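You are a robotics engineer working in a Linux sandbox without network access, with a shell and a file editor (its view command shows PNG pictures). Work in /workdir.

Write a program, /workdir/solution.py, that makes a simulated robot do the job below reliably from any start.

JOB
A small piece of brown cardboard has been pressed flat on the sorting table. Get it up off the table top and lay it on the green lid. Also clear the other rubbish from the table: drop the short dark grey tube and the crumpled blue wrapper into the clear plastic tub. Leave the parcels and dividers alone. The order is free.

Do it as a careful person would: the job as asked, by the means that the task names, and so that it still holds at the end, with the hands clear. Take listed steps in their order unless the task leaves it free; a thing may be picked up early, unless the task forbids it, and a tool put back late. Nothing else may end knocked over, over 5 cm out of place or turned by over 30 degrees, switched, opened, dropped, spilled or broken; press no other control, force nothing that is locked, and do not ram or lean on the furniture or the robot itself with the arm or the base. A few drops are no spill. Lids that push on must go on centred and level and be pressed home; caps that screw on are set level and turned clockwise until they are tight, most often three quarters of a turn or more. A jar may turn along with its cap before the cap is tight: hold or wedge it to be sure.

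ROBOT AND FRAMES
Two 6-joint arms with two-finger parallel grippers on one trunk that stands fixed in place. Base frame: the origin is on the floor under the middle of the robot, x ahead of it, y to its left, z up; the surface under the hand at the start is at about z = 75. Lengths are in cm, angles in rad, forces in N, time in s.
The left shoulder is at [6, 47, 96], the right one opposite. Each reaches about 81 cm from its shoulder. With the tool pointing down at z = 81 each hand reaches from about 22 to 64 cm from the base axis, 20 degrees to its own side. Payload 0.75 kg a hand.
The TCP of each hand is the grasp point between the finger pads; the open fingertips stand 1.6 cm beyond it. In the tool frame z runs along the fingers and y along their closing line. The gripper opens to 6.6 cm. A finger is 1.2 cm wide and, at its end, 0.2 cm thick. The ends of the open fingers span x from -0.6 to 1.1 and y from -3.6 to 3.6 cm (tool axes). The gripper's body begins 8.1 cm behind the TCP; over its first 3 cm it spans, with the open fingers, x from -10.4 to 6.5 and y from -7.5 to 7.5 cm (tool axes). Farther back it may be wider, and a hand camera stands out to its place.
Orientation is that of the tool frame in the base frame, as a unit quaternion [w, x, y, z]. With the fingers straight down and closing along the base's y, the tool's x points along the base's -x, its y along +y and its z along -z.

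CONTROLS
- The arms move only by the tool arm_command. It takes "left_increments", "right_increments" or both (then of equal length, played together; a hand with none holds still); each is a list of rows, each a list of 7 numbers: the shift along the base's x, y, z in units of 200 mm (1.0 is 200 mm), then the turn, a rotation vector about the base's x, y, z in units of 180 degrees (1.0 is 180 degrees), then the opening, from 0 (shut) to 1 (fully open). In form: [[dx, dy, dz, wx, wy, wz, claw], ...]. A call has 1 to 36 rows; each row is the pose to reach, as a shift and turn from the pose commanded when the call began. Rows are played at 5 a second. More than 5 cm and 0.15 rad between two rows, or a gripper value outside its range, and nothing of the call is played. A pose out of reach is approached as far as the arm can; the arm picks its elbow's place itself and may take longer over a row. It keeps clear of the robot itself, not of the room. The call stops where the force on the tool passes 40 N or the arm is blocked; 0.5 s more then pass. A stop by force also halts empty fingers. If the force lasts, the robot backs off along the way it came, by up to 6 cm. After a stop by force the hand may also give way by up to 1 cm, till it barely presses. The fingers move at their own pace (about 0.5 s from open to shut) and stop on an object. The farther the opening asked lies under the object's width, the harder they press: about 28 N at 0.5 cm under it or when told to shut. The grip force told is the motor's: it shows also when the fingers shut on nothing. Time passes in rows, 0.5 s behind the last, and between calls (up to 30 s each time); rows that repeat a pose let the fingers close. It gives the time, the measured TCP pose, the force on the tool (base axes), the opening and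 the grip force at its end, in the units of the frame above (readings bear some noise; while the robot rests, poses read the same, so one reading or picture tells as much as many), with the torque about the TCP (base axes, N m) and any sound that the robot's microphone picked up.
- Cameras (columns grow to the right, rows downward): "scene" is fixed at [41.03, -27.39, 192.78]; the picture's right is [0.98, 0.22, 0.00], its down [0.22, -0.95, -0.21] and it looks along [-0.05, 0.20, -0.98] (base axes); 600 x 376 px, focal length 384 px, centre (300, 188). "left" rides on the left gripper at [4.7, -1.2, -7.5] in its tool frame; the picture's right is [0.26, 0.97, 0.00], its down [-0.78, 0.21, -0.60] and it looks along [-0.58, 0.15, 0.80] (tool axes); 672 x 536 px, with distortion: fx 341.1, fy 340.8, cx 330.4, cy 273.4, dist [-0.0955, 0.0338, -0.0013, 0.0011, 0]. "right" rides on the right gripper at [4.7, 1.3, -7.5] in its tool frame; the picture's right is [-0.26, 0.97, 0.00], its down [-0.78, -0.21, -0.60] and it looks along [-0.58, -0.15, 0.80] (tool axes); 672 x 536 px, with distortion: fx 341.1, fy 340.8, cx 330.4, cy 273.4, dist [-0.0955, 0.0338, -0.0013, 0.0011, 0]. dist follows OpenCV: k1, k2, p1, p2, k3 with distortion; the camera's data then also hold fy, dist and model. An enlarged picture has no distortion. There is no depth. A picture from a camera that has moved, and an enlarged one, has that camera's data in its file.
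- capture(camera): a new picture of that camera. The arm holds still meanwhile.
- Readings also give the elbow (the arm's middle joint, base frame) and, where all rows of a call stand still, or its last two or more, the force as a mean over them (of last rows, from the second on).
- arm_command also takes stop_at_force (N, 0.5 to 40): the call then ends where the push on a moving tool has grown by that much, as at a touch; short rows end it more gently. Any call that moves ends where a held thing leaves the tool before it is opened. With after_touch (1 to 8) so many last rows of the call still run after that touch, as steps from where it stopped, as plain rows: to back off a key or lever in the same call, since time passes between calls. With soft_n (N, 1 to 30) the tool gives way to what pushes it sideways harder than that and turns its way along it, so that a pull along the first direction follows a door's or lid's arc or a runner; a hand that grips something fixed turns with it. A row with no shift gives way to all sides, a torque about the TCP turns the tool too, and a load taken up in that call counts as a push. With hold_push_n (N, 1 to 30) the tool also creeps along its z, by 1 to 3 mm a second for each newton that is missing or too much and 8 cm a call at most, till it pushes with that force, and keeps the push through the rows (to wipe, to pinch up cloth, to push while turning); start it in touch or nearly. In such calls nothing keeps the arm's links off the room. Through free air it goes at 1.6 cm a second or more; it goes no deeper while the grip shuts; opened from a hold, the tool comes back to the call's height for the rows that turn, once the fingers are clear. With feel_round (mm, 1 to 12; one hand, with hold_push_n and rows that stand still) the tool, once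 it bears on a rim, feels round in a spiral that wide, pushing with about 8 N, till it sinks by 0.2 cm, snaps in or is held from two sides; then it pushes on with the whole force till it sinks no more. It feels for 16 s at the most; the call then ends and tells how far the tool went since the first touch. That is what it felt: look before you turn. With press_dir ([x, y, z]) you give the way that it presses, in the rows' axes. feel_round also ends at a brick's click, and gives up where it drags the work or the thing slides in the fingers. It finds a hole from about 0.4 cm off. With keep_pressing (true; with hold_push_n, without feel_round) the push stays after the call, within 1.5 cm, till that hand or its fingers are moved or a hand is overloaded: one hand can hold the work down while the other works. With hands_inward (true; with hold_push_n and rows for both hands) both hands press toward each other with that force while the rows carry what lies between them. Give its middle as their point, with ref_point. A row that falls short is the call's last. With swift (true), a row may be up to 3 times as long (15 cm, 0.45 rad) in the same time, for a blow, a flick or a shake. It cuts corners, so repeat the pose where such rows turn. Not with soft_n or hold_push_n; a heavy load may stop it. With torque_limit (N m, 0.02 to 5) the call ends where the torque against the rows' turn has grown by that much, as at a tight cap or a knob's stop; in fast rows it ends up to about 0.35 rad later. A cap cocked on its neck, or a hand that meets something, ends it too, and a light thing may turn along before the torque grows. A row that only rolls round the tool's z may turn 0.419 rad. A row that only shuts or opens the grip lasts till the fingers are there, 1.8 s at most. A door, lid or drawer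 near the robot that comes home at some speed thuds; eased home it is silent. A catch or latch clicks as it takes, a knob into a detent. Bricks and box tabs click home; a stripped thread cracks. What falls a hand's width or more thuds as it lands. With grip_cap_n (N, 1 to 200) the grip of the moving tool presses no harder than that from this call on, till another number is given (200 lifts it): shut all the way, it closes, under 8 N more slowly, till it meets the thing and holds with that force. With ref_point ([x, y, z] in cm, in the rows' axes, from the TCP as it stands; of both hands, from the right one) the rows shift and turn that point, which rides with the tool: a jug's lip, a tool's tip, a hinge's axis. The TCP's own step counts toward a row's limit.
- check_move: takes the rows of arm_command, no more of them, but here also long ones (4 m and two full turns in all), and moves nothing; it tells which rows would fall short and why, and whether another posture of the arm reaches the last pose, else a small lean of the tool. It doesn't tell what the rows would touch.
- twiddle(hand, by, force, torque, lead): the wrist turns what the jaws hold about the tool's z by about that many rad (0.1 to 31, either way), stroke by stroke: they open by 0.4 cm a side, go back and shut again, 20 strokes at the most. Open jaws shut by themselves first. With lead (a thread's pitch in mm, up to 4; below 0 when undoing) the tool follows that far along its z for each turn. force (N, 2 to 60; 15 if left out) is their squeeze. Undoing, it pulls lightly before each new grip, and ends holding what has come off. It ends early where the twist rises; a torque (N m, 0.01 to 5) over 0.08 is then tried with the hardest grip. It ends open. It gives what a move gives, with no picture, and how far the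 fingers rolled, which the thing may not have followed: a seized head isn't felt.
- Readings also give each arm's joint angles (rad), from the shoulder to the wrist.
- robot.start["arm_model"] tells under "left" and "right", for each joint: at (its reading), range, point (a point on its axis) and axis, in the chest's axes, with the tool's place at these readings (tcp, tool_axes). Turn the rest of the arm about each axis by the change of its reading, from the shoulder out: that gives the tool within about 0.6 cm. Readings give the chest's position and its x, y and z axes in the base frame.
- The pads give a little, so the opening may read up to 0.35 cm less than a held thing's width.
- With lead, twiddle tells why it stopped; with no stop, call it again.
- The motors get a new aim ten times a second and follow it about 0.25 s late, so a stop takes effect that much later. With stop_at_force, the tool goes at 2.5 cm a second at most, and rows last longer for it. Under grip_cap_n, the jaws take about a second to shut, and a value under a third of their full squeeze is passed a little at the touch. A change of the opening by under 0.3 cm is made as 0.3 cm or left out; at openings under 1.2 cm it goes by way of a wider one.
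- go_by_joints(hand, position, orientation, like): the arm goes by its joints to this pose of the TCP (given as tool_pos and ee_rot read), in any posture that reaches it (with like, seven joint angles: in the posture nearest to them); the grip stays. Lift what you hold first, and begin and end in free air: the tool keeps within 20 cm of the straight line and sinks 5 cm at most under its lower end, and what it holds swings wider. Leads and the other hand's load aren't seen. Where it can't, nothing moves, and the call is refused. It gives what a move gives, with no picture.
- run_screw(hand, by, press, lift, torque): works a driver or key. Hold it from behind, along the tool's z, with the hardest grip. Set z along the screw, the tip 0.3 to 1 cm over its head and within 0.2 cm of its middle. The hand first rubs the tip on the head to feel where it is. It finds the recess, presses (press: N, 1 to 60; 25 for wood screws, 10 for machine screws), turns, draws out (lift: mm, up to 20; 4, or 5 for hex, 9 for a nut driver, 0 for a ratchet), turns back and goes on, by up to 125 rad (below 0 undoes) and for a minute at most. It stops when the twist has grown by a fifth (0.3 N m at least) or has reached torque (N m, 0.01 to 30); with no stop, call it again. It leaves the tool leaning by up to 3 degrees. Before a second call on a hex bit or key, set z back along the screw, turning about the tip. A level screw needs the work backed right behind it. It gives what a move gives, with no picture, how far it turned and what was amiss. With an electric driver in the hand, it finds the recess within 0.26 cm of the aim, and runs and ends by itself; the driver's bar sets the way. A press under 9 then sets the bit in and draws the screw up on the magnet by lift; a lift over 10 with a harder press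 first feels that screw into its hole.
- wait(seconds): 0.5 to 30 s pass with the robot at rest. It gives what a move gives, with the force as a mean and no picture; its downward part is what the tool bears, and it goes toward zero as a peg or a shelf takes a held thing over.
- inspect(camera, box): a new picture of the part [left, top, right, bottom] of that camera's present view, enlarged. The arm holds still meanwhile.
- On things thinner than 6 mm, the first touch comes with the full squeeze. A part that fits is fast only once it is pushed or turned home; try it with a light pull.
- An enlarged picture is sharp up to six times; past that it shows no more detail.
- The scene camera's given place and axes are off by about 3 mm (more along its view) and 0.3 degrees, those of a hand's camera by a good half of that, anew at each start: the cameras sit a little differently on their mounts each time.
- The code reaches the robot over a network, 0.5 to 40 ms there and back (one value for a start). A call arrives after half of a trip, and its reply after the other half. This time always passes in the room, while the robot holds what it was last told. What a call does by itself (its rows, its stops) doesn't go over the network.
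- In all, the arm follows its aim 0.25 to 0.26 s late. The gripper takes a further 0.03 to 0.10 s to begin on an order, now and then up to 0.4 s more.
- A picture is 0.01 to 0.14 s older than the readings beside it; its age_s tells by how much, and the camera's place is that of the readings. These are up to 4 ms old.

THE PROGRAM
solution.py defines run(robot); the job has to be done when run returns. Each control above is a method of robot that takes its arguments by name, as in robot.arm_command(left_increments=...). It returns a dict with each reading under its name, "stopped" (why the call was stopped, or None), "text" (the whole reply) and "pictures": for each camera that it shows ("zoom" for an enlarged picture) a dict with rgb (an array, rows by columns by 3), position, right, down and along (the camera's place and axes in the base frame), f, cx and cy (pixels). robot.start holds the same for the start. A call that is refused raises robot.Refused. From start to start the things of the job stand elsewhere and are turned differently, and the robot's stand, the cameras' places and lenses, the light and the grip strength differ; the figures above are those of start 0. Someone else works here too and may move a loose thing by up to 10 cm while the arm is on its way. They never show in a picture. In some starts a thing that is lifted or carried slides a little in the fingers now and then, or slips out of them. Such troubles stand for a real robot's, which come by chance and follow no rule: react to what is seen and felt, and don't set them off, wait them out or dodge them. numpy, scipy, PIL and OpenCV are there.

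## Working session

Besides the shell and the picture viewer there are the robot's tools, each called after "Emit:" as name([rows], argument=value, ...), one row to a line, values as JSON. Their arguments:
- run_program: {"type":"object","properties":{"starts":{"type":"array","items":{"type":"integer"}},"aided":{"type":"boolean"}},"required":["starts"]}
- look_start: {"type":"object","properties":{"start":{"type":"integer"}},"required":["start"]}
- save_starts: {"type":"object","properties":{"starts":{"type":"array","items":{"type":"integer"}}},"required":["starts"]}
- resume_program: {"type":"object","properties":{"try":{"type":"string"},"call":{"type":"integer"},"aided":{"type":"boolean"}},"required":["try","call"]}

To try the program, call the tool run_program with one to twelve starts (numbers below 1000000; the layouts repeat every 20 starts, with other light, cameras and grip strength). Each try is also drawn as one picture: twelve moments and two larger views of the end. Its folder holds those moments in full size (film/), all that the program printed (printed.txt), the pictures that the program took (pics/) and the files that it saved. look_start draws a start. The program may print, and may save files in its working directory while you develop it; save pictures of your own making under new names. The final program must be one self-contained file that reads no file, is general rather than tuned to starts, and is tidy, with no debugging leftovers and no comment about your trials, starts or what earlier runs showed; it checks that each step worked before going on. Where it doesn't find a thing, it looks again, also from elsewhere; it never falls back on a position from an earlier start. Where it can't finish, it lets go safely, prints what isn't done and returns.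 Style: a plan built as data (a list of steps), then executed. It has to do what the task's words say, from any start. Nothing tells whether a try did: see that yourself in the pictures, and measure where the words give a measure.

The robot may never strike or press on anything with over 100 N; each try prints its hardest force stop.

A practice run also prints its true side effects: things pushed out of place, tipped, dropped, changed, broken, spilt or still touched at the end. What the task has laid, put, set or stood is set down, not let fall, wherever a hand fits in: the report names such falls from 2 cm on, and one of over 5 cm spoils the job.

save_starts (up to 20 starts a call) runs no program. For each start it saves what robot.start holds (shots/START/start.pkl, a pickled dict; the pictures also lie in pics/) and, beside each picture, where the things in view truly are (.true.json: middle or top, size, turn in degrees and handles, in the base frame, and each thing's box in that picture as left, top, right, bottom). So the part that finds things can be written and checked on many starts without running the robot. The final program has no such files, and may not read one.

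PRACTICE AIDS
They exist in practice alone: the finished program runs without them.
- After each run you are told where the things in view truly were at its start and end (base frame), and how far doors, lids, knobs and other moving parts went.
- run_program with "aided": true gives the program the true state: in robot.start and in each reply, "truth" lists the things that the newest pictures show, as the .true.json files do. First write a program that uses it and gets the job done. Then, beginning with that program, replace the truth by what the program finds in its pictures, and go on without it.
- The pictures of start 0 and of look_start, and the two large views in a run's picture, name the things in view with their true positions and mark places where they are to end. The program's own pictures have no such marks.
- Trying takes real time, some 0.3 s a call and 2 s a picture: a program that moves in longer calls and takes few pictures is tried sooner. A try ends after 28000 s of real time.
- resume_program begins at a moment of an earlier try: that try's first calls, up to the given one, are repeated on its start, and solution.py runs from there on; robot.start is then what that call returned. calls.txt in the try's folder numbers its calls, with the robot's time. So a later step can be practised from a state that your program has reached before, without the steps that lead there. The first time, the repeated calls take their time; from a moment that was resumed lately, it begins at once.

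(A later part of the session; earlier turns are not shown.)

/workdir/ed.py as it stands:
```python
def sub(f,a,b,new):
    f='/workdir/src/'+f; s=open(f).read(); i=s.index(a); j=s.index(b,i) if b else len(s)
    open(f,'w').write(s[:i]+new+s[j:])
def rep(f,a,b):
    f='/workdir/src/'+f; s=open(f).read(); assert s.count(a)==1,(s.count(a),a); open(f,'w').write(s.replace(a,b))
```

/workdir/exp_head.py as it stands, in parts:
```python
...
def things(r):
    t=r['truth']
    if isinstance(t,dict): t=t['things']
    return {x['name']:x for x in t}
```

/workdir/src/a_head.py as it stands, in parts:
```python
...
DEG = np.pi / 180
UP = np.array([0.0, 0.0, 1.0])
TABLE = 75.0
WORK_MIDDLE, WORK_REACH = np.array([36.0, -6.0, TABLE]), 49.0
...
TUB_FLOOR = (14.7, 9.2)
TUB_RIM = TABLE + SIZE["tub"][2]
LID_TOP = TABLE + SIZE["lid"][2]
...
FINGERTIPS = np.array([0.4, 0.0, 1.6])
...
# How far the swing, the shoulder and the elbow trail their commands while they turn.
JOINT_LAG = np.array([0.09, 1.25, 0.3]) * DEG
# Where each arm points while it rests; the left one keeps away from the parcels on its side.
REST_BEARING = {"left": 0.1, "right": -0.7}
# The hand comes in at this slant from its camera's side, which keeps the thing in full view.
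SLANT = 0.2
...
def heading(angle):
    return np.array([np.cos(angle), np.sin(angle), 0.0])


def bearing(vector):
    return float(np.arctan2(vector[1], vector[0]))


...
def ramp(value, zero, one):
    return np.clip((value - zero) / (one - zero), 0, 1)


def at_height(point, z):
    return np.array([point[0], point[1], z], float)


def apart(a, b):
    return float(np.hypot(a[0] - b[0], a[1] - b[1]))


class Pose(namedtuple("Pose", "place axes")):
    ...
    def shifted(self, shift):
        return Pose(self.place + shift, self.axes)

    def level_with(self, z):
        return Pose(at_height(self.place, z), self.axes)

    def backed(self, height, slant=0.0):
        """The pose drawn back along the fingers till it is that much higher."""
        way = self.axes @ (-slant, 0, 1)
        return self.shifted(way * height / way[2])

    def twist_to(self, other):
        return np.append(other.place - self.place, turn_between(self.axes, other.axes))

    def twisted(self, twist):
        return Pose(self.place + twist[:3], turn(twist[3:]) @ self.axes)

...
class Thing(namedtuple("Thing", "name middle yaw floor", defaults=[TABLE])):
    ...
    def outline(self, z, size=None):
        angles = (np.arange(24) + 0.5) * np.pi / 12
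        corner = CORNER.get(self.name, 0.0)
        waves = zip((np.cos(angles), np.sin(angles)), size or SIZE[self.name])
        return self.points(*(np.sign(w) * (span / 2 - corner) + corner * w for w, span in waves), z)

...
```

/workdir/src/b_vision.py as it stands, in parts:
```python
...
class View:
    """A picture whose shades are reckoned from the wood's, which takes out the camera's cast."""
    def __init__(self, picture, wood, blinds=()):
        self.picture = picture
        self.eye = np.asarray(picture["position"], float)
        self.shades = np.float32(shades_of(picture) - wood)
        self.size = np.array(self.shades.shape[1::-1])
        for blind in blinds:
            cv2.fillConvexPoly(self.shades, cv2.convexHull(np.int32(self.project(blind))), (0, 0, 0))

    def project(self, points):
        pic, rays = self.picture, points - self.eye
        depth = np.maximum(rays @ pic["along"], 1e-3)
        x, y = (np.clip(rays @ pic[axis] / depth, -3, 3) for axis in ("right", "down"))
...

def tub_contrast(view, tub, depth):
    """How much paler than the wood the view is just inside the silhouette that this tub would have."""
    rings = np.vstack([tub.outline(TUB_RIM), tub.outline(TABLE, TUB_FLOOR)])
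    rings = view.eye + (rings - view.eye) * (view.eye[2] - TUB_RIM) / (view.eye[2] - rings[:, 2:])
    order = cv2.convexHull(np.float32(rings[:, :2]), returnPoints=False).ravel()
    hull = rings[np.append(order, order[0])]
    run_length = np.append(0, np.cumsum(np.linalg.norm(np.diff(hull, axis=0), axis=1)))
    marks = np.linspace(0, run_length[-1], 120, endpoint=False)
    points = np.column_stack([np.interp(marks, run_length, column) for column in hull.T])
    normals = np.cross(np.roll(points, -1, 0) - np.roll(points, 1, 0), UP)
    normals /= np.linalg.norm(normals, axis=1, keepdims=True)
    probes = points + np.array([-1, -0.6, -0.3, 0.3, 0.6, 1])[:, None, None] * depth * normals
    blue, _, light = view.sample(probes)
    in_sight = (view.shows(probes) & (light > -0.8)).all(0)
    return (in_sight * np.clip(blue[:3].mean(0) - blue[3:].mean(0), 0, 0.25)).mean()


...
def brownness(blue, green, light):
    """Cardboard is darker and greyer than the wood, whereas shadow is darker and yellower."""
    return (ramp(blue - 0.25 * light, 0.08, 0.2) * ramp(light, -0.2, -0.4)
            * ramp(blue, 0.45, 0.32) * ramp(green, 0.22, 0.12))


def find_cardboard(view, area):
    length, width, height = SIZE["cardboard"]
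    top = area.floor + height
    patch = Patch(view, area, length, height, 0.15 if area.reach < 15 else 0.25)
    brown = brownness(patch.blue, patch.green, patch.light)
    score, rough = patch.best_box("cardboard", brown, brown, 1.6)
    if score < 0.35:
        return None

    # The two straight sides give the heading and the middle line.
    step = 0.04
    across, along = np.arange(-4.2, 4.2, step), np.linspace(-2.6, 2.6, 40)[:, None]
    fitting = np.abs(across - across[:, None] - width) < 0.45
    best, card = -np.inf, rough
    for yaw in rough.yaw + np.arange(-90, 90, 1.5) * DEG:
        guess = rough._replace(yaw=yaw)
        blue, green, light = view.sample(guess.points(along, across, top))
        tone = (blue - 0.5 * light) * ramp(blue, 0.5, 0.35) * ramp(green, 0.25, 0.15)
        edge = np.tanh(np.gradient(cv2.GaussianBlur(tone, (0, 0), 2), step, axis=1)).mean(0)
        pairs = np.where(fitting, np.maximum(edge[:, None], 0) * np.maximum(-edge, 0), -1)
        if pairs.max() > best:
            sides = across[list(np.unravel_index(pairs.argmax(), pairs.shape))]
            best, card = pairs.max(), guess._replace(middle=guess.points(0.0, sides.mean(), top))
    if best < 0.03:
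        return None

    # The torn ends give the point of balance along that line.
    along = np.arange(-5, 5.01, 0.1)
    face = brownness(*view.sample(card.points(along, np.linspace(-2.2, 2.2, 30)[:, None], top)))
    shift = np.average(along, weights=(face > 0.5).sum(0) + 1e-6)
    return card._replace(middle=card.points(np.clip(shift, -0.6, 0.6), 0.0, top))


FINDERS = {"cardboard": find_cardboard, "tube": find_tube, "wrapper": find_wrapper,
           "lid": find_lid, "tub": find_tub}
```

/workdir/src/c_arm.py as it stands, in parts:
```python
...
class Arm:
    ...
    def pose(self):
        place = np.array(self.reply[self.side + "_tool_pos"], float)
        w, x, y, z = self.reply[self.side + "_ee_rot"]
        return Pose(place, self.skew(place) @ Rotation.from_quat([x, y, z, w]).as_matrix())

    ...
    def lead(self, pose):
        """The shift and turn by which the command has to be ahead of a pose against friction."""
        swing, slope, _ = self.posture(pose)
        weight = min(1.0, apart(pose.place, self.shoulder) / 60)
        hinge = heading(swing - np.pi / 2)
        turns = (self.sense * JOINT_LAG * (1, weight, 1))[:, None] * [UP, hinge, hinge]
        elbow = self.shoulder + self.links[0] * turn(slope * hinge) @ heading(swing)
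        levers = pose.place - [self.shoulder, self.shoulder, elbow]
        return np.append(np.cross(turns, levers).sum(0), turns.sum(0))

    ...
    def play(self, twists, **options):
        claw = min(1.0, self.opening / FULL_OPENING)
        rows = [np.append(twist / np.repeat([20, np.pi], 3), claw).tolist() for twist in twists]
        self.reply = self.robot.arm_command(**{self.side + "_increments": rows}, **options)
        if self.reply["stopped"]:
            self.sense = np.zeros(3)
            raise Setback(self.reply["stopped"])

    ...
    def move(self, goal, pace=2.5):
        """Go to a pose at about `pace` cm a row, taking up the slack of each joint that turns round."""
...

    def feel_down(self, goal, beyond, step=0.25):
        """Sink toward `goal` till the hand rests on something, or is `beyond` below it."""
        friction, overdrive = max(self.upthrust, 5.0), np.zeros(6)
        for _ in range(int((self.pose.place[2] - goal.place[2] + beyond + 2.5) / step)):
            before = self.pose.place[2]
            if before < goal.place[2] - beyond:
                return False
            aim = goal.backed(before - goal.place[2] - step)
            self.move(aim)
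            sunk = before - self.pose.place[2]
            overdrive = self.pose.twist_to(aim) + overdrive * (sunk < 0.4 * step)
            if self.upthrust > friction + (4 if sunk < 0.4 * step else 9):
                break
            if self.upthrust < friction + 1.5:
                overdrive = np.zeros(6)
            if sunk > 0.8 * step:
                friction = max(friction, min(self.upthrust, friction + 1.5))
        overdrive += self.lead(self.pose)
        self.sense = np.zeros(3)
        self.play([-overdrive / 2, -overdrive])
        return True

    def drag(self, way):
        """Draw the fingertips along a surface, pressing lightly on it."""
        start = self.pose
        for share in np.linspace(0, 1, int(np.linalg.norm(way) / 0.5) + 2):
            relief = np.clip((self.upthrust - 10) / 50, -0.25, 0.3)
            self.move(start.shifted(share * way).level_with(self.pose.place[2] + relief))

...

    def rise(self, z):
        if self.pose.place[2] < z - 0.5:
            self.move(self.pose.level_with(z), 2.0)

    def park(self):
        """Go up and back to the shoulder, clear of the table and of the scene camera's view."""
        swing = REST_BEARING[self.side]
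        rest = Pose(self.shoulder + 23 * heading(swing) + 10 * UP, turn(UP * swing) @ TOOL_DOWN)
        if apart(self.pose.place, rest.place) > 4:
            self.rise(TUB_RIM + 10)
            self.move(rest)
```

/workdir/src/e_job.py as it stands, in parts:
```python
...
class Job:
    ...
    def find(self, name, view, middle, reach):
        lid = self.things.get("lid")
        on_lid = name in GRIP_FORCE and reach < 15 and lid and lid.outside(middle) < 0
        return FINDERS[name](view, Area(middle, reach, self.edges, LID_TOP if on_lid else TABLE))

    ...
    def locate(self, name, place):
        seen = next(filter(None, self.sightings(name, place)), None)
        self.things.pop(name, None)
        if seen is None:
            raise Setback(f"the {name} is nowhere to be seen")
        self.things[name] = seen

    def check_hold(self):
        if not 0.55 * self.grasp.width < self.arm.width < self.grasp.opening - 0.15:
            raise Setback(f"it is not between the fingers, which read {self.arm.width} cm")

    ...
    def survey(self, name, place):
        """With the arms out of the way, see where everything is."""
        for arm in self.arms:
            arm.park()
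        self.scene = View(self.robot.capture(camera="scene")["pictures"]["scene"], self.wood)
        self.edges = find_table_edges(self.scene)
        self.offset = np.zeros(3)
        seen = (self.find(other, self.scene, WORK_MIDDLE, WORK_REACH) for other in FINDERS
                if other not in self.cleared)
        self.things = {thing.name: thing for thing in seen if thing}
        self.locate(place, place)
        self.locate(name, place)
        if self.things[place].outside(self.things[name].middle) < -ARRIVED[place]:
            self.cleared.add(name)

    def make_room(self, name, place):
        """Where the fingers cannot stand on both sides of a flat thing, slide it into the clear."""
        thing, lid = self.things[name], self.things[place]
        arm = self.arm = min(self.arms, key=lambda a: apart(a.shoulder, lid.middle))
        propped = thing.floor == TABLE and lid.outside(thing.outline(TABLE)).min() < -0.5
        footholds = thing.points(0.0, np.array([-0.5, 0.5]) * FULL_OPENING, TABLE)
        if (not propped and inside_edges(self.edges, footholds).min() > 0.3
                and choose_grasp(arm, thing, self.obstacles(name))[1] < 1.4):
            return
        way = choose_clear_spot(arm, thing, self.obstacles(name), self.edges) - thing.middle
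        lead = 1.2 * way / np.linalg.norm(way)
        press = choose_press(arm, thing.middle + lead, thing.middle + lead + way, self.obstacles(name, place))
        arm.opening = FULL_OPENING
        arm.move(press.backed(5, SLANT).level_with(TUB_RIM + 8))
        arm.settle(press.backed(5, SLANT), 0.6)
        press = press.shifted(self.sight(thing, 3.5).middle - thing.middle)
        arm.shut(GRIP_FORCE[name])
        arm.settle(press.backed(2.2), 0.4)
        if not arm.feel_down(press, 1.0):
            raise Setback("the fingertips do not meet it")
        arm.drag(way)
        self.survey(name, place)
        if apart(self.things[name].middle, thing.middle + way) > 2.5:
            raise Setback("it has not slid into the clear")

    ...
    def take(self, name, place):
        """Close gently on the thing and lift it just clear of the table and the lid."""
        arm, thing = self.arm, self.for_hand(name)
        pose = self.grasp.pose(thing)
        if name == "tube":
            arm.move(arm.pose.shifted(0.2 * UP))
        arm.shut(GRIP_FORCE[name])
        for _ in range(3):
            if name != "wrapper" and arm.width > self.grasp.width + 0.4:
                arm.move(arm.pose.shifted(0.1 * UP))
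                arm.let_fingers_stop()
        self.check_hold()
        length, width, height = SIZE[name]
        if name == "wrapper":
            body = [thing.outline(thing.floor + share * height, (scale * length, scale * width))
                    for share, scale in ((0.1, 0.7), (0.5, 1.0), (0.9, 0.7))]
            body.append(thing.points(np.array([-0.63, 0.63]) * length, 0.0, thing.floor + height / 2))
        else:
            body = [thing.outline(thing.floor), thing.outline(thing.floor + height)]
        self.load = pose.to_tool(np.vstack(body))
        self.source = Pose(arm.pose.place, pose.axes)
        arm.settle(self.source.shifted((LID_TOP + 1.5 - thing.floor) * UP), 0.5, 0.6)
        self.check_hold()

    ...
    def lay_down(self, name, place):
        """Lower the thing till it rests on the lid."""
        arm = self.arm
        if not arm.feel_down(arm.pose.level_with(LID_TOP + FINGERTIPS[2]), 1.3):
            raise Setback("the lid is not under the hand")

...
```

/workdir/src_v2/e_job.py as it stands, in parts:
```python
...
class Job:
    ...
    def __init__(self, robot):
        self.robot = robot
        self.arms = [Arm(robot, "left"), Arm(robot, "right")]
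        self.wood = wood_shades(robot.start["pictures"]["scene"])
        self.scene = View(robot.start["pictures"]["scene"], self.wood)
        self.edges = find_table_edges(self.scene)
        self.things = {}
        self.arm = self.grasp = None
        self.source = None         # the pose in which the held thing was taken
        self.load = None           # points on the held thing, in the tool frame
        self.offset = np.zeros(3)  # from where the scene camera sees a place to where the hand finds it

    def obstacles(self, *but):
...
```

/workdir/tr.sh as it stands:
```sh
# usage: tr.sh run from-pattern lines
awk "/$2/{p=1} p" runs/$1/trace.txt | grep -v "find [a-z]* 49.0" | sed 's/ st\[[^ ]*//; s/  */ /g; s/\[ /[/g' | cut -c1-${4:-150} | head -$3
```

View /workdir/v/a.png

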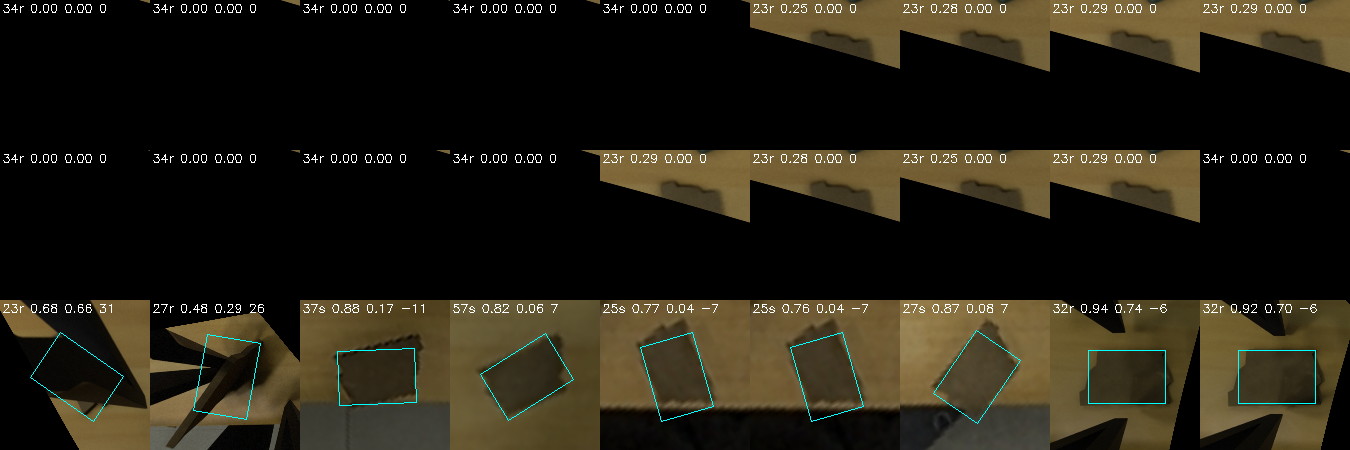

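```bash
cd /workdir && python - <<'E'
from ed import *
f='b_vision.py'
rep(f,"* ramp(light, -0.2, -0.4)\n","* ramp(light, -0.2, -0.4) * ramp(light, -1.7, -1.35)\n")
rep(f,"    if score < 0.35:\n","    if score < 0.5:\n")
rep(f,"tone = (blue - 0.5 * light) * ramp(blue, 0.5, 0.35) * ramp(green, 0.25, 0.15)","tone = (blue - 0.5 * light) * ramp(blue, 0.5, 0.35) * ramp(green, 0.25, 0.15) * ramp(light, -2.2, -1.7)")
rep(f,"np.maximum(edge[:, None], 0) * np.maximum(-edge, 0)","np.maximum(edge[:, None], 0.1) * np.maximum(-edge, 0.1)")
rep(f,"    if best < 0.03:\n        return None\n","")
rep(f,"""        for blind in blinds:
            cv2.fillConvexPoly(self.shades, cv2.convexHull(np.int32(self.project(blind))), (0, 0, 0))
""","""        for blind in blinds:
            cv2.fillConvexPoly(self.shades, cv2.convexHull(np.int32(self.project(blind))), (0, 0, 0))

    def without(self, tub):
        return View(self.picture, self.wood, [tub_rings(tub)])
""")
rep(f,"        self.picture = picture\n","        self.picture, self.wood = picture, wood\n")
rep(f,'''def tub_contrast''','''def tub_rings(tub):
    return np.vstack([tub.outline(TUB_RIM), tub.outline(TABLE, TUB_FLOOR)])


def tub_contrast''')
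rep(f,"    rings = np.vstack([tub.outline(TUB_RIM), tub.outline(TABLE, TUB_FLOOR)])\n","    rings = tub_rings(tub)\n")
f='e_job.py'
rep(f,'''        lid = self.things.get("lid")
''','''        if name == "cardboard" and "tub" in self.things:
            view = view.without(self.things["tub"])  # wood seen through it looks like cardboard
        lid = self.things.get("lid")
''')
rep('b_vision.py','''FINDERS = {"cardboard": find_cardboard, "tube": find_tube, "wrapper": find_wrapper,
           "lid": find_lid, "tub": find_tub}''','''FINDERS = {"lid": find_lid, "tub": find_tub,
           "cardboard": find_cardboard, "tube": find_tube, "wrapper": find_wrapper}''')
sub(f,"        seen = (self.find(other, self.scene","        self.locate(place, place)",'''        self.things = {}
        for other in FINDERS:
            seen = other not in self.cleared and self.find(other, self.scene, WORK_MIDDLE, WORK_REACH)
            if seen:
                self.things[other] = seen
''')
rep(f,"arm.move(arm.pose.shifted(0.2 * UP))","arm.lift_off(0.3)")
rep(f,"arm.move(arm.pose.shifted(0.1 * UP))","arm.lift_off(0.15)")
rep(f,"        arm.drag(way)\n","        arm.drag(way)\n")
rep(f,"level_with(LID_TOP + FINGERTIPS[2]), 1.3)","level_with(LID_TOP + FINGERTIPS[2]), 1.3, leeway=1.0)")
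f='c_arm.py'
rep(f,"def feel_down(self, goal, beyond, step=0.25):","def feel_down(self, goal, beyond, step=0.25, leeway=0.08):")
rep(f,"""            self.move(aim)
""","""            aside = at_height(self.pose.place - aim.place, 0)
            aim = aim.shifted(aside * leeway / max(leeway, np.linalg.norm(aside)))
            self.move(aim)
""")
sub(f,"    def rise","    def park",'''    def lift_off(self, height):
        """Raise the hand by the shoulder alone, so that the fingertips drag nothing along."""
        lever = self.pose.place - self.shoulder
        pitch = height / np.hypot(*lever[:2]) * heading(bearing(lever) - np.pi / 2)
        self.move(self.pose.twisted(np.append(np.cross(pitch, lever), pitch)))

    def rise(self, z):
        goal = self.pose.level_with(z)
        if self.pose.place[2] < LID_TOP + 2.3:
            self.lift_off(0.8)
        if self.pose.place[2] < z - 0.5:
            self.move(goal, 2.0)

''')
rep(f,"""        weight = min(1.0, apart(pose.place, self.shoulder) / 60)
""","""        reach = apart(pose.place, self.shoulder)
""")
rep(f,"(1, weight, 1)","(1, min(1, reach / 60), 1)")
rep(f,"np.append(np.cross(turns, levers).sum(0), turns.sum(0))","np.append(np.cross(turns, levers).sum(0) + SAG * reach * UP, turns.sum(0))")
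rep(f,"ahead of a pose against friction.","ahead of a pose, against friction and sag.")
rep('a_head.py',"JOINT_LAG = np.array([0.09, 1.25, 0.3]) * DEG\n","JOINT_LAG = np.array([0.09, 1.25, 0.3]) * DEG\n# How far the hand sinks for each cm that it reaches out.\nSAG = 0.025\n")
E
sh mk.sh; python t_card.py 009 010 011
```

```text
scene 160 score [0.78 0.79 0.81 0.92 0.97 0.98] edge [0. 0. 0. 0. 0. 0.] yaw [-11.    -3.21  -1.03   0.5    2.    67.  ]
[[ 0.01  0.02  0.03  0.12  0.18  0.2 ]
 [-0.02 -0.02 -0.01  0.03  0.05  0.05]
 [-1.16 -1.13 -0.97 -0.6  -0.42 -0.39]]
right 273 score [0.   0.   0.61 0.95 0.97 0.99] edge [0. 0. 0. 0. 0. 0.] yaw [-5.5  -4.78 -3.7   0.    3.5   4.5 ]
[[ 0.    0.    0.08  0.13  0.19  0.22]
 [-0.02 -0.01  0.    0.03  0.05  0.05]
 [-2.36 -1.16 -0.98 -0.64 -0.34  0.  ]]
```

Emit:
run_program(starts=[52,40,41,42,44,45,46,48,49,51,55,58], aided=true)

```text
start 52: the program ran to its end; ended at 238 s after 180 calls; force stops 0; side effects: none; picture: runs/012_start52/film.png
truly, at the start (base frame, cm): cardboard scrap middle [24.0, -14.1, 75.2], turned -90.0 degrees; storage bin lid middle [58.8, -28.9, 75.8], turned -29.0 degrees; spent roll core middle [38.0, 22.0, 75.8], turned -60.0 degrees; plastic tub middle [64.3, 13.4, 81.2], turned 160.0 degrees; crumpled wrapper middle [36.3, 6.7, 77.2], turned -85.0 degrees
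truly, at the end (base frame, cm): cardboard scrap middle [58.1, -31.9, 76.9], turned -92.0 degrees; storage bin lid middle [58.6, -28.8, 75.8], turned -29.0 degrees; plastic tub middle [64.3, 13.4, 81.2], turned 160.0 degrees; crumpled wrapper middle [64.5, 13.8, 77.3], turned -156.0 degrees
Done: the tube and the wrapper are in the tub, and the cardboard lies on the lid.

start 40: the program ran to its end; ended at 207 s after 160 calls; force stops 0; side effects: none; picture: runs/012_start40/film.png
truly, at the start (base frame, cm): cardboard scrap middle [30.1, -14.2, 75.2], turned -157.0 degrees; storage bin lid middle [55.2, -20.3, 75.8], turned -170.0 degrees; spent roll core middle [43.0, 27.0, 75.8], turned -60.0 degrees; plastic tub middle [61.0, 18.4, 81.2], turned 109.0 degrees; crumpled wrapper middle [31.0, 2.1, 77.2], turned -169.0 degrees
truly, at the end (base frame, cm): cardboard scrap middle [53.0, -20.4, 76.9], turned -153.0 degrees; storage bin lid middle [55.9, -20.2, 75.8], turned -170.0 degrees; spent roll core middle [65.6, 15.9, 78.2], turned -118.0 degrees; plastic tub middle [61.0, 18.4, 81.2], turned 109.0 degrees; crumpled wrapper middle [62.7, 19.4, 77.6], turned -178.0 degrees
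cardboard, line_up: it is not where it was seen
Done: the tube and the wrapper are in the tub, and the cardboard lies on the lid.

start 41: the program ran to its end; ended at 450 s after 336 calls; force stops 0; side effects: none; picture: runs/012_start41/film.png
truly, at the start (base frame, cm): cardboard scrap middle [26.2, -29.9, 75.2], turned -108.0 degrees; storage bin lid middle [56.4, -29.0, 75.8], turned -10.0 degrees; spent roll core middle [33.0, 17.0, 75.8], turned -60.0 degrees; plastic tub middle [53.1, 12.1, 81.2], turned -112.0 degrees; crumpled wrapper middle [24.1, -6.5, 77.2], turned 149.0 degrees
truly, at the end (base frame, cm): cardboard scrap middle [26.2, -29.9, 75.2], turned -108.0 degrees; storage bin lid middle [56.4, -29.0, 75.8], turned -10.0 degrees; spent roll core middle [51.7, 16.8, 76.2], turned -112.0 degrees; plastic tub middle [53.1, 12.1, 81.2], turned -113.0 degrees; crumpled wrapper middle [56.4, 10.9, 77.3], turned -77.0 degrees
cardboard, take: it is not between the fingers, which read 2.14 cm
cardboard, take: it is not between the fingers, which read 1.73 cm
cardboard, take: it is not between the fingers, which read 2.31 cm
cardboard, carry_to_lid: it is not between the fingers, which read 0.0 cm
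cardboard, take: it is not between the fingers, which read 2.11 cm
cardboard, carry_to_lid: it is not between the fingers, which read 0.0 cm
cardboard, take: it is not between the fingers, which read 1.55 cm
Not done: the cardboard could not be brought to the lid.

start 42: the program ran to its end; ended at 185 s after 147 calls; force stops 0; side effects: none; picture: runs/012_start42/film.png
truly, at the start (base frame, cm): cardboard scrap middle [29.8, -19.0, 75.2], turned 55.0 degrees; storage bin lid middle [62.1, -28.5, 75.8], turned -152.0 degrees; spent roll core middle [38.0, 22.0, 75.8], turned -60.0 degrees; plastic tub middle [56.1, 13.4, 81.2], turned 153.0 degrees; crumpled wrapper middle [28.0, 5.4, 77.2], turned 111.0 degrees
truly, at the end (base frame, cm): cardboard scrap middle [57.7, -28.5, 76.9], turned 54.0 degrees; storage bin lid middle [62.2, -28.1, 75.8], turned -153.0 degrees; spent roll core middle [56.7, 14.9, 76.2], turned -141.0 degrees; plastic tub middle [56.1, 13.4, 81.2], turned 152.0 degrees; crumpled wrapper middle [54.1, 12.6, 77.7], turned 71.0 degrees; parcel middle [60.1, 72.2, 114.4], turned -97.0 degrees; parcel middle [60.9, 73.9, 105.4], turned -86.0 degrees; parcel middle [60.4, 74.6, 96.5], turned -96.0 degrees
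Done: the tube and the wrapper are in the tub, and the cardboard lies on the lid.

start 44: the program ran to its end; ended at 183 s after 143 calls; force stops 0; side effects: none; picture: runs/012_start44/film.png
truly, at the start (base frame, cm): cardboard scrap middle [32.6, -26.6, 75.2], turned 18.0 degrees; storage bin lid middle [60.6, -22.7, 75.8], turned -69.0 degrees; spent roll core middle [38.0, 22.0, 75.8], turned -60.0 degrees; plastic tub middle [53.6, 16.0, 81.2], turned 144.0 degrees; crumpled wrapper middle [28.9, 19.3, 77.2], turned 100.0 degrees
truly, at the end (base frame, cm): cardboard scrap middle [55.2, -25.1, 76.9], turned 17.0 degrees; storage bin lid middle [61.3, -23.0, 75.8], turned -68.0 degrees; spent roll core middle [55.1, 18.4, 76.2], turned -122.0 degrees; plastic tub middle [53.6, 16.0, 81.2], turned 144.0 degrees; crumpled wrapper middle [53.1, 14.2, 77.3], turned 37.0 degrees; parcel middle [60.1, 72.2, 114.4], turned -97.0 degrees; parcel middle [60.9, 73.9, 105.4], turned -86.0 degrees; parcel middle [60.4, 74.5, 96.5], turned -96.0 degrees
Done: the tube and the wrapper are in the tub, and the cardboard lies on the lid.

start 45: the program ran to its end; ended at 175 s after 139 calls; force stops 0; side effects: none; picture: runs/012_start45/film.png
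truly, at the start (base frame, cm): cardboard scrap middle [30.5, -11.6, 75.2], turned 18.0 degrees; storage bin lid middle [56.6, -24.5, 75.8], turned 167.0 degrees; spent roll core middle [43.0, 27.0, 75.8], turned -60.0 degrees; plastic tub middle [59.7, 13.9, 81.2], turned 124.0 degrees; crumpled wrapper middle [34.2, -0.3, 77.2], turned -83.0 degrees
truly, at the end (base frame, cm): cardboard scrap middle [54.5, -23.7, 76.9], turned 18.0 degrees; storage bin lid middle [57.5, -24.8, 75.8], turned 167.0 degrees; spent roll core middle [64.2, 16.4, 76.2], turned 31.0 degrees; plastic tub middle [59.7, 13.8, 81.2], turned 124.0 degrees; crumpled wrapper middle [59.2, 13.5, 77.3], turned -94.0 degrees
Done: the tube and the wrapper are in the tub, and the cardboard lies on the lid.

start 46: the program ran to its end; ended at 173 s after 136 calls; force stops 0; side effects: none; picture: runs/012_start46/film.png
truly, at the start (base frame, cm): cardboard scrap middle [30.5, -9.1, 75.2], turned 54.0 degrees; storage bin lid middle [58.5, -23.7, 75.8], turned -61.0 degrees; spent roll core middle [38.0, 17.0, 75.8], turned -60.0 degrees; plastic tub middle [63.9, 8.2, 81.2], turned 76.0 degrees; crumpled wrapper middle [27.2, 5.7, 77.2], turned -53.0 degrees
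truly, at the end (base frame, cm): cardboard scrap middle [55.9, -25.8, 76.9], turned 52.0 degrees; storage bin lid middle [59.5, -23.9, 75.8], turned -61.0 degrees; spent roll core middle [63.2, 5.8, 76.2], turned -100.0 degrees; plastic tub middle [63.9, 8.2, 81.2], turned 76.0 degrees; crumpled wrapper middle [65.9, 10.1, 77.6], turned -34.0 degrees; parcel middle [60.4, 69.5, 96.5], turned -96.0 degrees; parcel middle [59.9, 71.3, 88.1], turned -85.0 degrees
Done: the tube and the wrapper are in the tub, and the cardboard lies on the lid.

start 48: the program ran to its end; ended at 186 s after 147 calls; force stops 0; side effects: none; picture: runs/012_start48/film.png
truly, at the start (base frame, cm): cardboard scrap middle [26.4, -6.2, 75.2], turned 81.0 degrees; storage bin lid middle [58.2, -23.9, 75.8], turned 130.0 degrees; spent roll core middle [33.0, 22.0, 75.8], turned -60.0 degrees; plastic tub middle [54.2, 19.2, 81.2], turned 105.0 degrees; crumpled wrapper middle [36.7, 11.4, 77.2], turned -86.0 degrees
truly, at the end (base frame, cm): cardboard scrap middle [56.3, -24.3, 76.9], turned 81.0 degrees; storage bin lid middle [59.7, -23.5, 75.8], turned 130.0 degrees; plastic tub middle [54.2, 19.2, 81.2], turned 105.0 degrees; crumpled wrapper middle [58.0, 20.0, 77.5], turned 100.0 degrees; parcel middle [55.1, 72.2, 114.4], turned -97.0 degrees; parcel middle [55.9, 73.9, 105.4], turned -86.0 degrees; parcel middle [55.4, 74.5, 96.5], turned -96.0 degrees; parcel middle [54.9, 76.3, 88.1], turned -85.0 degrees; parcel middle [53.2, 75.4, 79.5], turned -92.0 degrees
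Done: the tube and the wrapper are in the tub, and the cardboard lies on the lid.

start 49: the program ran to its end; ended at 205 s after 157 calls; force stops 0; side effects: none; picture: runs/012_start49/film.png
truly, at the start (base frame, cm): cardboard scrap middle [26.6, -29.3, 75.2], turned -123.0 degrees; storage bin lid middle [52.0, -34.7, 75.8], turned -17.0 degrees; spent roll core middle [38.0, 12.0, 75.8], turned -60.0 degrees; plastic tub middle [60.9, -0.6, 81.2], turned -13.0 degrees; crumpled wrapper middle [29.2, 1.1, 77.2], turned -70.0 degrees
truly, at the end (base frame, cm): cardboard scrap middle [51.6, -34.7, 76.9], turned -129.0 degrees; storage bin lid middle [52.1, -34.2, 75.8], turned -17.0 degrees; spent roll core middle [58.2, -4.1, 76.2], turned 31.0 degrees; plastic tub middle [60.9, -0.6, 81.2], turned -13.0 degrees; crumpled wrapper middle [62.9, 0.7, 77.6], turned -103.0 degrees
cardboard, line_up: it is not where it was seen
Done: the tube and the wrapper are in the tub, and the cardboard lies on the lid.

start 51: the program ran to its end; ended at 430 s after 314 calls; force stops 1, the hardest at 48 N; side effects: none; picture: runs/012_start51/film.png
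truly, at the start (base frame, cm): cardboard scrap middle [26.0, -26.8, 75.2], turned -90.0 degrees; storage bin lid middle [62.8, -29.2, 75.8], turned 116.0 degrees; spent roll core middle [38.0, 22.0, 75.8], turned -60.0 degrees; plastic tub middle [56.8, 17.5, 81.2], turned 12.0 degrees; crumpled wrapper middle [38.7, 13.4, 77.2], turned 165.0 degrees
truly, at the end (base frame, cm): cardboard scrap middle [26.0, -26.8, 75.2], turned -90.0 degrees; storage bin lid middle [62.8, -29.2, 75.8], turned 116.0 degrees; spent roll core middle [57.4, 23.0, 76.2], turned -55.0 degrees; plastic tub middle [56.8, 17.5, 81.2], turned 12.0 degrees; crumpled wrapper middle [54.6, 18.9, 77.6], turned -70.0 degrees
cardboard, take: it is not between the fingers, which read 6.46 cm
cardboard, take: it is not between the fingers, which read 6.53 cm
cardboard, take: it is not between the fingers, which read 2.08 cm
cardboard, carry_to_lid: it is not between the fingers, which read 0.0 cm
cardboard, carry_to_lid: it is not between the fingers, which read 0.0 cm
cardboard, line_up: it shifted while the hand came down
cardboard, take: stopped in row 1 (right hand): the force on the tool passed its limit at 48 N (the readings are from after the stop); the commanded pose is now the measured one
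Not done: the cardboard could not be brought to the lid.

start 55: the program ran to its end; ended at 185 s after 149 calls; force stops 0; side effects: none; picture: runs/012_start55/film.png
truly, at the start (base frame, cm): cardboard scrap middle [27.1, -19.0, 75.2], turned 58.0 degrees; storage bin lid middle [55.4, -41.7, 75.8], turned -108.0 degrees; spent roll core middle [38.0, 12.0, 75.8], turned -60.0 degrees; plastic tub middle [52.4, 11.5, 81.2], turned -125.0 degrees; crumpled wrapper middle [26.9, -1.5, 77.2], turned -74.0 degrees
truly, at the end (base frame, cm): cardboard scrap middle [55.0, -41.7, 76.9], turned 58.0 degrees; storage bin lid middle [55.4, -41.3, 75.8], turned -108.0 degrees; spent roll core middle [50.6, 16.1, 76.2], turned -99.0 degrees; plastic tub middle [52.4, 11.5, 81.2], turned -125.0 degrees; crumpled wrapper middle [55.0, 11.5, 78.1], turned -15.0 degrees
Done: the tube and the wrapper are in the tub, and the cardboard lies on the lid.

start 58: the program ran to its end; ended at 433 s after 343 calls; force stops 0; side effects: none; picture: runs/012_start58/film.png
truly, at the start (base frame, cm): cardboard scrap middle [24.6, -17.7, 75.2], turned 137.0 degrees; storage bin lid middle [57.1, -27.0, 75.8], turned -39.0 degrees; spent roll core middle [33.0, 17.0, 75.8], turned -60.0 degrees; plastic tub middle [52.8, 14.3, 81.2], turned -69.0 degrees; crumpled wrapper middle [24.2, 0.9, 77.2], turned 55.0 degrees
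truly, at the end (base frame, cm): cardboard scrap middle [24.6, -17.7, 75.2], turned 137.0 degrees; storage bin lid middle [57.1, -27.0, 75.8], turned -39.0 degrees; spent roll core middle [51.6, 17.3, 76.2], turned 124.0 degrees; plastic tub middle [52.8, 14.3, 81.2], turned -69.0 degrees; crumpled wrapper middle [52.8, 14.9, 78.6], turned -95.0 degrees
cardboard, take: it is not between the fingers, which read 6.59 cm
cardboard, take: it is not between the fingers, which read 6.52 cm
cardboard, take: it is not between the fingers, which read 6.61 cm
cardboard, take: it is not between the fingers, which read 6.61 cm
cardboard, take: it is not between the fingers, which read 6.61 cm
cardboard, take: it is not between the fingers, which read 6.61 cm
cardboard, take: it is not between the fingers, which read 6.61 cm
Not done: the cardboard could not be brought to the lid.
```

```bash
cd /workdir && for r in 41 51 58; do sh tr.sh 012_start$r "^line_up cardboard" 90 190 | sed 's/ sp\[.*//; s/ pl\[.*//' | awk '/grasp/{p=1} p; /SETBACK/{exit}' | awk 'NR==1||NR>7'; echo; done;  sh tr.sh 012_start48 "^lay_down" 19 190
```

```text
 grasp right [0. 0.17 0. 0. 6.6 4.9 ] skew [0.68 2.59 0.06] offset [-0.49 0.09 0. ]
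 105 137.8 r 2 [26.17, -28.1, 77.52] F [-5.6, -6.5, 6.7] g 6.6 0.0 miss [0.09 0.07 -0.05] [-0.1 -0.3 -0.1]
 106 138.8 r 2 [26.02, -28.1, 77.17] F [0.8, 2.1, 6.9] g 6.6 0.1 miss [-0.05 0.06 -0.1 ] [0.1 -0. -0. ]
 107 139.7 r 2 [25.98, -28.12, 76.96] F [0.1, 2.8, 6.9] g 6.6 0.0 miss [-0.02 0.06 0.04] [0.1 -0. -0. ]
 108 140.7 r 2 [25.91, -28.32, 76.67] F [1.3, 3.7, 7.7] g 6.6 0.1 miss [-0.07 -0.1 -0.04] [0.1 0.1 -0. ]
 109 141.6 r 2 [25.89, -28.35, 76.61] F [-3.8, -2.8, 14.6] g 6.6 0.0 miss [-0.02 -0.03 0.19] [-0. 0.1 -0. ]
 110 142.6 r 2 [25.9, -28.32, 76.6] F [-7.7, -4.5, 27.6] g 6.6 0.1 
 feel_down -> True
 111 capture right ca[26.2,-29.9,75.2]-108/0
 find cardboard 2.5 [25.84 -28.94 75.4 ] 80.0
take cardboard lid
 112 148.7 r 3 [25.87, -28.3, 76.6] F [-10.8, -6.3, 30.6] g 6.48 4.1 
 113 149.4 r 1 [25.87, -28.3, 76.6] F [-11.0, -7.7, 29.6] g 6.48 4.2 
 114 150.3 r 2 [25.87, -28.29, 76.61] F [-6.0, -0.2, 21.9] g 6.46 3.0 miss [-0.08 -0.06 -0.14] [-0.2 0.2 0.2]
 115 151.1 r 1 [25.87, -28.29, 76.61] F [-6.1, -0.4, 22.1] g 6.46 3.3 
 116 152.0 r 2 [25.87, -28.29, 76.62] F [-2.0, 1.0, 18.1] g 6.48 3.9 miss [-0.08 -0.07 -0.14] [-0.1 0.1 0. ]
 117 152.8 r 1 [25.87, -28.29, 76.62] F [-3.2, 0.8, 18.1] g 6.48 3.3 
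 118 153.7 r 2 [25.86, -28.28, 76.63] F [-1.0, 3.4, 12.1] g 6.44 3.9 miss [-0.09 -0.06 -0.14] [-0.2 0.2 0. ]
 119 154.5 r 1 [25.85, -28.28, 76.63] F [0.6, 3.1, 12.3] g 6.44 3.2 
 120 156.7 r 7 [26.21, -28.15, 79.17] F [-0.9, -2.4, -10.2] g 4.23 0.0 miss [0.36 0.13 -0.66] [0.1 -0.5 -0.9]
 121 158.2 r 3 [25.94, -28.17, 79.85] F [7.6, 6.2, -10.6] g 2.14 0.1 miss [0.09 0.11 0.02] [0.3 -0.1 -0.2]
SETBACK it is not between the fingers, which read 2.14 cm

 grasp right [0. 0. 0. 0. 6.6 4.9] skew [-0. -0.18 -0.03] offset [-0.24 -0.1 0. ]
 109 141.2 r 2 [26.29, -26.28, 77.76] F [2.2, 3.5, 6.6] g 6.59 0.1 miss [0.08 0.05 0.08] [0.2 -0. 0.1]
 110 142.1 r 2 [26.25, -26.33, 77.54] F [2.1, 3.1, 6.2] g 6.59 0.0 miss [0.04 0.01 0.03] [0.1 0. 0.1]
 111 143.1 r 2 [26.23, -26.33, 77.26] F [3.9, 3.9, 5.9] g 6.59 0.1 miss [0.01 0.02 -0.03] [-0.1 -0.2 0.1]
 112 144.1 r 2 [26.11, -26.43, 76.9] F [-0.6, 1.1, 4.8] g 6.59 0.1 miss [-0.11 -0.09 -0.11] [-0.2 0.3 -0.2]
 113 145.1 r 2 [26.17, -26.39, 76.67] F [2.3, 4.1, 5.9] g 6.59 0.0 miss [0.06 0.04 0.02] [-0.1 0.2 0.3]
 114 146.0 r 2 [26.23, -26.39, 76.64] F [5.5, 0.9, 23.6] g 6.59 0.1 miss [0.06 0. 0.22] [-0.1 -0.2 0.1]
 115 147.0 r 2 [26.23, -26.37, 76.65] F [-2.3, -5.4, 31.4] g 6.59 0.3 
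 feel_down -> True
 116 capture right ca[26.0,-26.8,75.2]-90/0
 find cardboard 2.5 [26.2 -26.83 75.4 ] 94.5
take cardboard lid
 117 153.1 r 3 [26.1, -26.37, 76.65] F [-6.4, -6.0, 29.5] g 6.34 4.3 
 118 153.8 r 1 [26.1, -26.37, 76.65] F [-7.0, -6.1, 29.5] g 6.34 4.1 
 119 155.3 r 2 [26.15, -26.35, 76.66] F [0.7, -1.4, 20.0] g 6.43 3.8 miss [-0.02 -0.05 -0.14] [-0.2 0. -0. ]
 120 156.1 r 1 [26.14, -26.36, 76.66] F [-0.5, -1.2, 18.5] g 6.43 4.4 
 121 157.0 r 2 [26.14, -26.35, 76.67] F [-3.6, -2.2, 15.2] g 6.43 3.8 miss [-0.07 -0.06 -0.14] [-0.1 0.1 0. ]
 122 157.7 r 1 [26.14, -26.35, 76.67] F [-3.6, -2.2, 14.7] g 6.43 3.8 
 123 158.7 r 2 [26.15, -26.35, 76.67] F [-0.7, 0.4, 16.5] g 6.46 4.8 miss [-0.06 -0.07 -0.15] [-0.2 0.2 -0. ]
 124 159.4 r 1 [26.15, -26.35, 76.67] F [-1.1, -0.2, 15.6] g 6.46 4.2 
SETBACK it is not between the fingers, which read 6.46 cm

 grasp right [3.14 0.17 0. 0. 6.6 4.9 ] skew [1.06 0.7 -0.02] offset [-0.46 0.18 0. ]
 114 143.5 r 2 [25.07, -18.34, 77.43] F [-6.0, -10.1, 5.4] g 6.61 0.1 miss [-0.08 -0.1 -0.03] [-0.3 0.3 -0.1]
 115 144.4 r 2 [25.22, -18.09, 77.21] F [-2.2, -3.0, 4.5] g 6.61 0.2 miss [0.1 0.13 0.03] [0.3 -0.4 0.4]
 116 145.3 r 2 [25.16, -18.12, 76.9] F [-8.7, -11.5, 4.0] g 6.61 0.1 miss [-0.03 -0.02 -0.06] [0.1 -0.2 -0.1]
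 117 146.3 r 2 [25.09, -18.16, 76.68] F [-6.4, -9.3, 6.6] g 6.61 0.0 miss [-0.05 -0.05 0.03] [-0.2 0.1 -0.1]
 118 147.2 r 2 [25.06, -18.05, 76.64] F [1.1, 0.0, 13.2] g 6.53 0.0 miss [-0.01 0.08 0.21] [0.1 0.3 0. ]
 119 148.2 r 2 [25.11, -18.02, 76.64] F [-0.2, -4.2, 26.6] g 6.61 0.2 
 feel_down -> True
 120 capture right ca[24.6,-17.7,75.2]137/0
 find cardboard 2.5 [24.54 -17.71 75.4 ] 144.5
take cardboard lid
 121 154.3 r 3 [25.11, -18.03, 76.64] F [-3.2, -7.9, 26.1] g 6.61 6.0 
 122 155.0 r 1 [25.11, -18.03, 76.64] F [-2.2, -8.4, 25.7] g 6.61 5.5 
 123 155.9 r 2 [25.11, -18.03, 76.65] F [-2.9, -6.7, 15.5] g 6.61 5.7 miss [-0.05 -0.07 -0.14] [-0.3 0. -0.1]
 124 156.6 r 1 [25.11, -18.03, 76.65] F [-3.1, -6.0, 14.5] g 6.61 5.0 
 125 157.5 r 2 [25.1, -18.03, 76.65] F [-0.9, -4.2, 12.2] g 6.59 4.7 miss [-0.06 -0.07 -0.15] [-0.2 0.1 0. ]
 126 158.3 r 1 [25.1, -18.03, 76.65] F [-1.5, -5.0, 12.4] g 6.59 4.9 
 127 159.3 r 2 [25.1, -18.03, 76.65] F [-2.7, -5.4, 9.7] g 6.59 4.8 miss [-0.05 -0.07 -0.15] [-0.2 0. 0.1]
 128 160.0 r 1 [25.09, -18.02, 76.66] F [-2.2, -4.4, 8.9] g 6.59 4.7 
SETBACK it is not between the fingers, which read 6.59 cm

lay_down cardboard lid
feel_down
 129 163.3 r 2 [54.99, -23.74, 79.71] F [-2.9, -0.8, 3.4] g 4.92 3.1 miss [-0.1 -0.05 0.02] [-0.3 0.5 -0.1]
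 130 164.2 r 2 [55.19, -23.77, 79.64] F [25.6, 11.9, -4.1] g 4.92 3.6 miss [0.2 -0.03 0.18] [0.2 0.1 0. ]
 131 165.2 r 2 [55.09, -23.8, 79.27] F [-1.4, -0.6, 4.8] g 4.92 2.9 miss [-0.1 -0.03 -0.12] [0.2 0.1 0.5]
 132 166.1 r 2 [55.16, -23.84, 79.07] F [3.5, 0.7, 3.6] g 4.92 3.1 miss [0.07 -0.04 0.05] [-0. -0.2 -0. ]
 133 167.0 r 2 [55.09, -23.84, 78.71] F [-22.3, -10.4, 2.8] g 4.92 3.3 miss [-0.07 0. -0.11] [-0.2 0.2 -0.1]
 134 167.9 r 2 [55.07, -23.84, 78.46] F [8.5, 3.7, 4.3] g 4.92 2.7 miss [-0.02 0. 0. ] [-0.2 -0. -0. ]
 135 168.8 r 2 [55.1, -23.84, 78.37] F [13.4, 5.4, 6.8] g 4.92 2.9 miss [0.03 0. 0.16] [-0. -0.2 -0.1]
 136 169.7 r 2 [55.12, -23.82, 78.38] F [-18.6, -8.4, 6.3] g 4.92 2.4 miss [0.02 0.02 0.26] [-0. -0.2 -0.2]
 137 170.6 r 2 [55.14, -23.82, 78.38] F [-20.5, -9.6, 7.9] g 4.92 2.9 miss [0.02 0. 0.25] [0.2 -0.2 -0. ]
 138 171.5 r 2 [55.39, -23.67, 78.39] F [-23.6, -11.8, 9.1] g 4.92 3.4 miss [0.25 0.15 0.26] [0.4 -0.4 0.1]
 139 172.4 r 2 [55.65, -23.53, 78.35] F [-19.5, -10.2, 8.8] g 4.92 2.9 
 feel_down -> True
let_go cardboard lid
 140 173.8 r 3 [55.77, -23.45, 78.35] F [-15.5, -7.8, 8.0] g 6.57 0.2 
 141 174.5 r 1 [55.78, -23.44, 78.35] F [-15.6, -6.7, 8.3] g 6.57 0.0 
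confirm cardboard lid
survey cardboard lid
```

```bash
cd /workdir && python - <<'E'
from ed import *
f='c_arm.py'
sub(f,"    def feel_down","    def drag",'''    def feel_down(self, goal, beyond, step=0.25, leeway=0.08):
        """Sink toward `goal` till the hand rests lightly on something, or is `beyond` below it."""
        friction, overdrive = max(self.upthrust, 5.0), np.zeros(6)
        for _ in range(int((self.pose.place[2] - goal.place[2] + beyond + 2.5) / step)):
            before = self.pose.place
            if before[2] < goal.place[2] - beyond:
                return False
            aim = goal.backed(before[2] - goal.place[2] - step)
            aside = at_height(before - aim.place, 0)
            aim = aim.shifted(aside * leeway / max(leeway, np.linalg.norm(aside)))
            self.move(aim)
            sunk, rise = (before[2] - self.pose.place[2]) / step, self.upthrust - friction
            overdrive = (rise > 0) * (self.pose.twist_to(aim) + overdrive * (sunk < 0.4))
            if rise > (4 if sunk < 0.4 else 9) or (rise > 1 and overdrive[2] < -0.55):
                break
            if sunk > 0.8:
                friction += np.clip(rise, 0, 1.5)
        overdrive += self.lead(self.pose)
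        self.sense = np.zeros(3)
        self.play(np.outer((0.5, 1), self.lead(self.pose) - overdrive))
        return True

''')
rep('e_job.py',"        if not 0.55 * self.grasp.width < self.arm.width < self.grasp.opening - 0.15:","        grasp = self.grasp\n        if not 0.55 * grasp.width < self.arm.width < min(grasp.width + 0.9, grasp.opening - 0.15):")
E
sh mk.sh; python t_card.py 011 012
```

```text
scene 72 score [0.74 0.76 0.81 0.93 0.97 0.98] edge [0. 0. 0. 0. 0. 0.] yaw [-4.   -3.64 -1.23  0.5   2.    7.  ]
[[ 0.03  0.05  0.06  0.13  0.18  0.19]
 [-0.01 -0.01 -0.    0.04  0.05  0.05]
 [-1.06 -1.02 -0.89 -0.62 -0.46 -0.41]]
right 184 score [0.43 0.52 0.77 0.95 0.97 0.98] edge [0. 0. 0. 0. 0. 0.] yaw [-5.   -4.5  -3.85  2.    3.5   4.5 ]
[[-0.01  0.04  0.09  0.15  0.19  0.22]
 [-0.01 -0.    0.    0.04  0.05  0.05]
 [-1.26 -1.09 -0.95 -0.54 -0.39 -0.26]]
```

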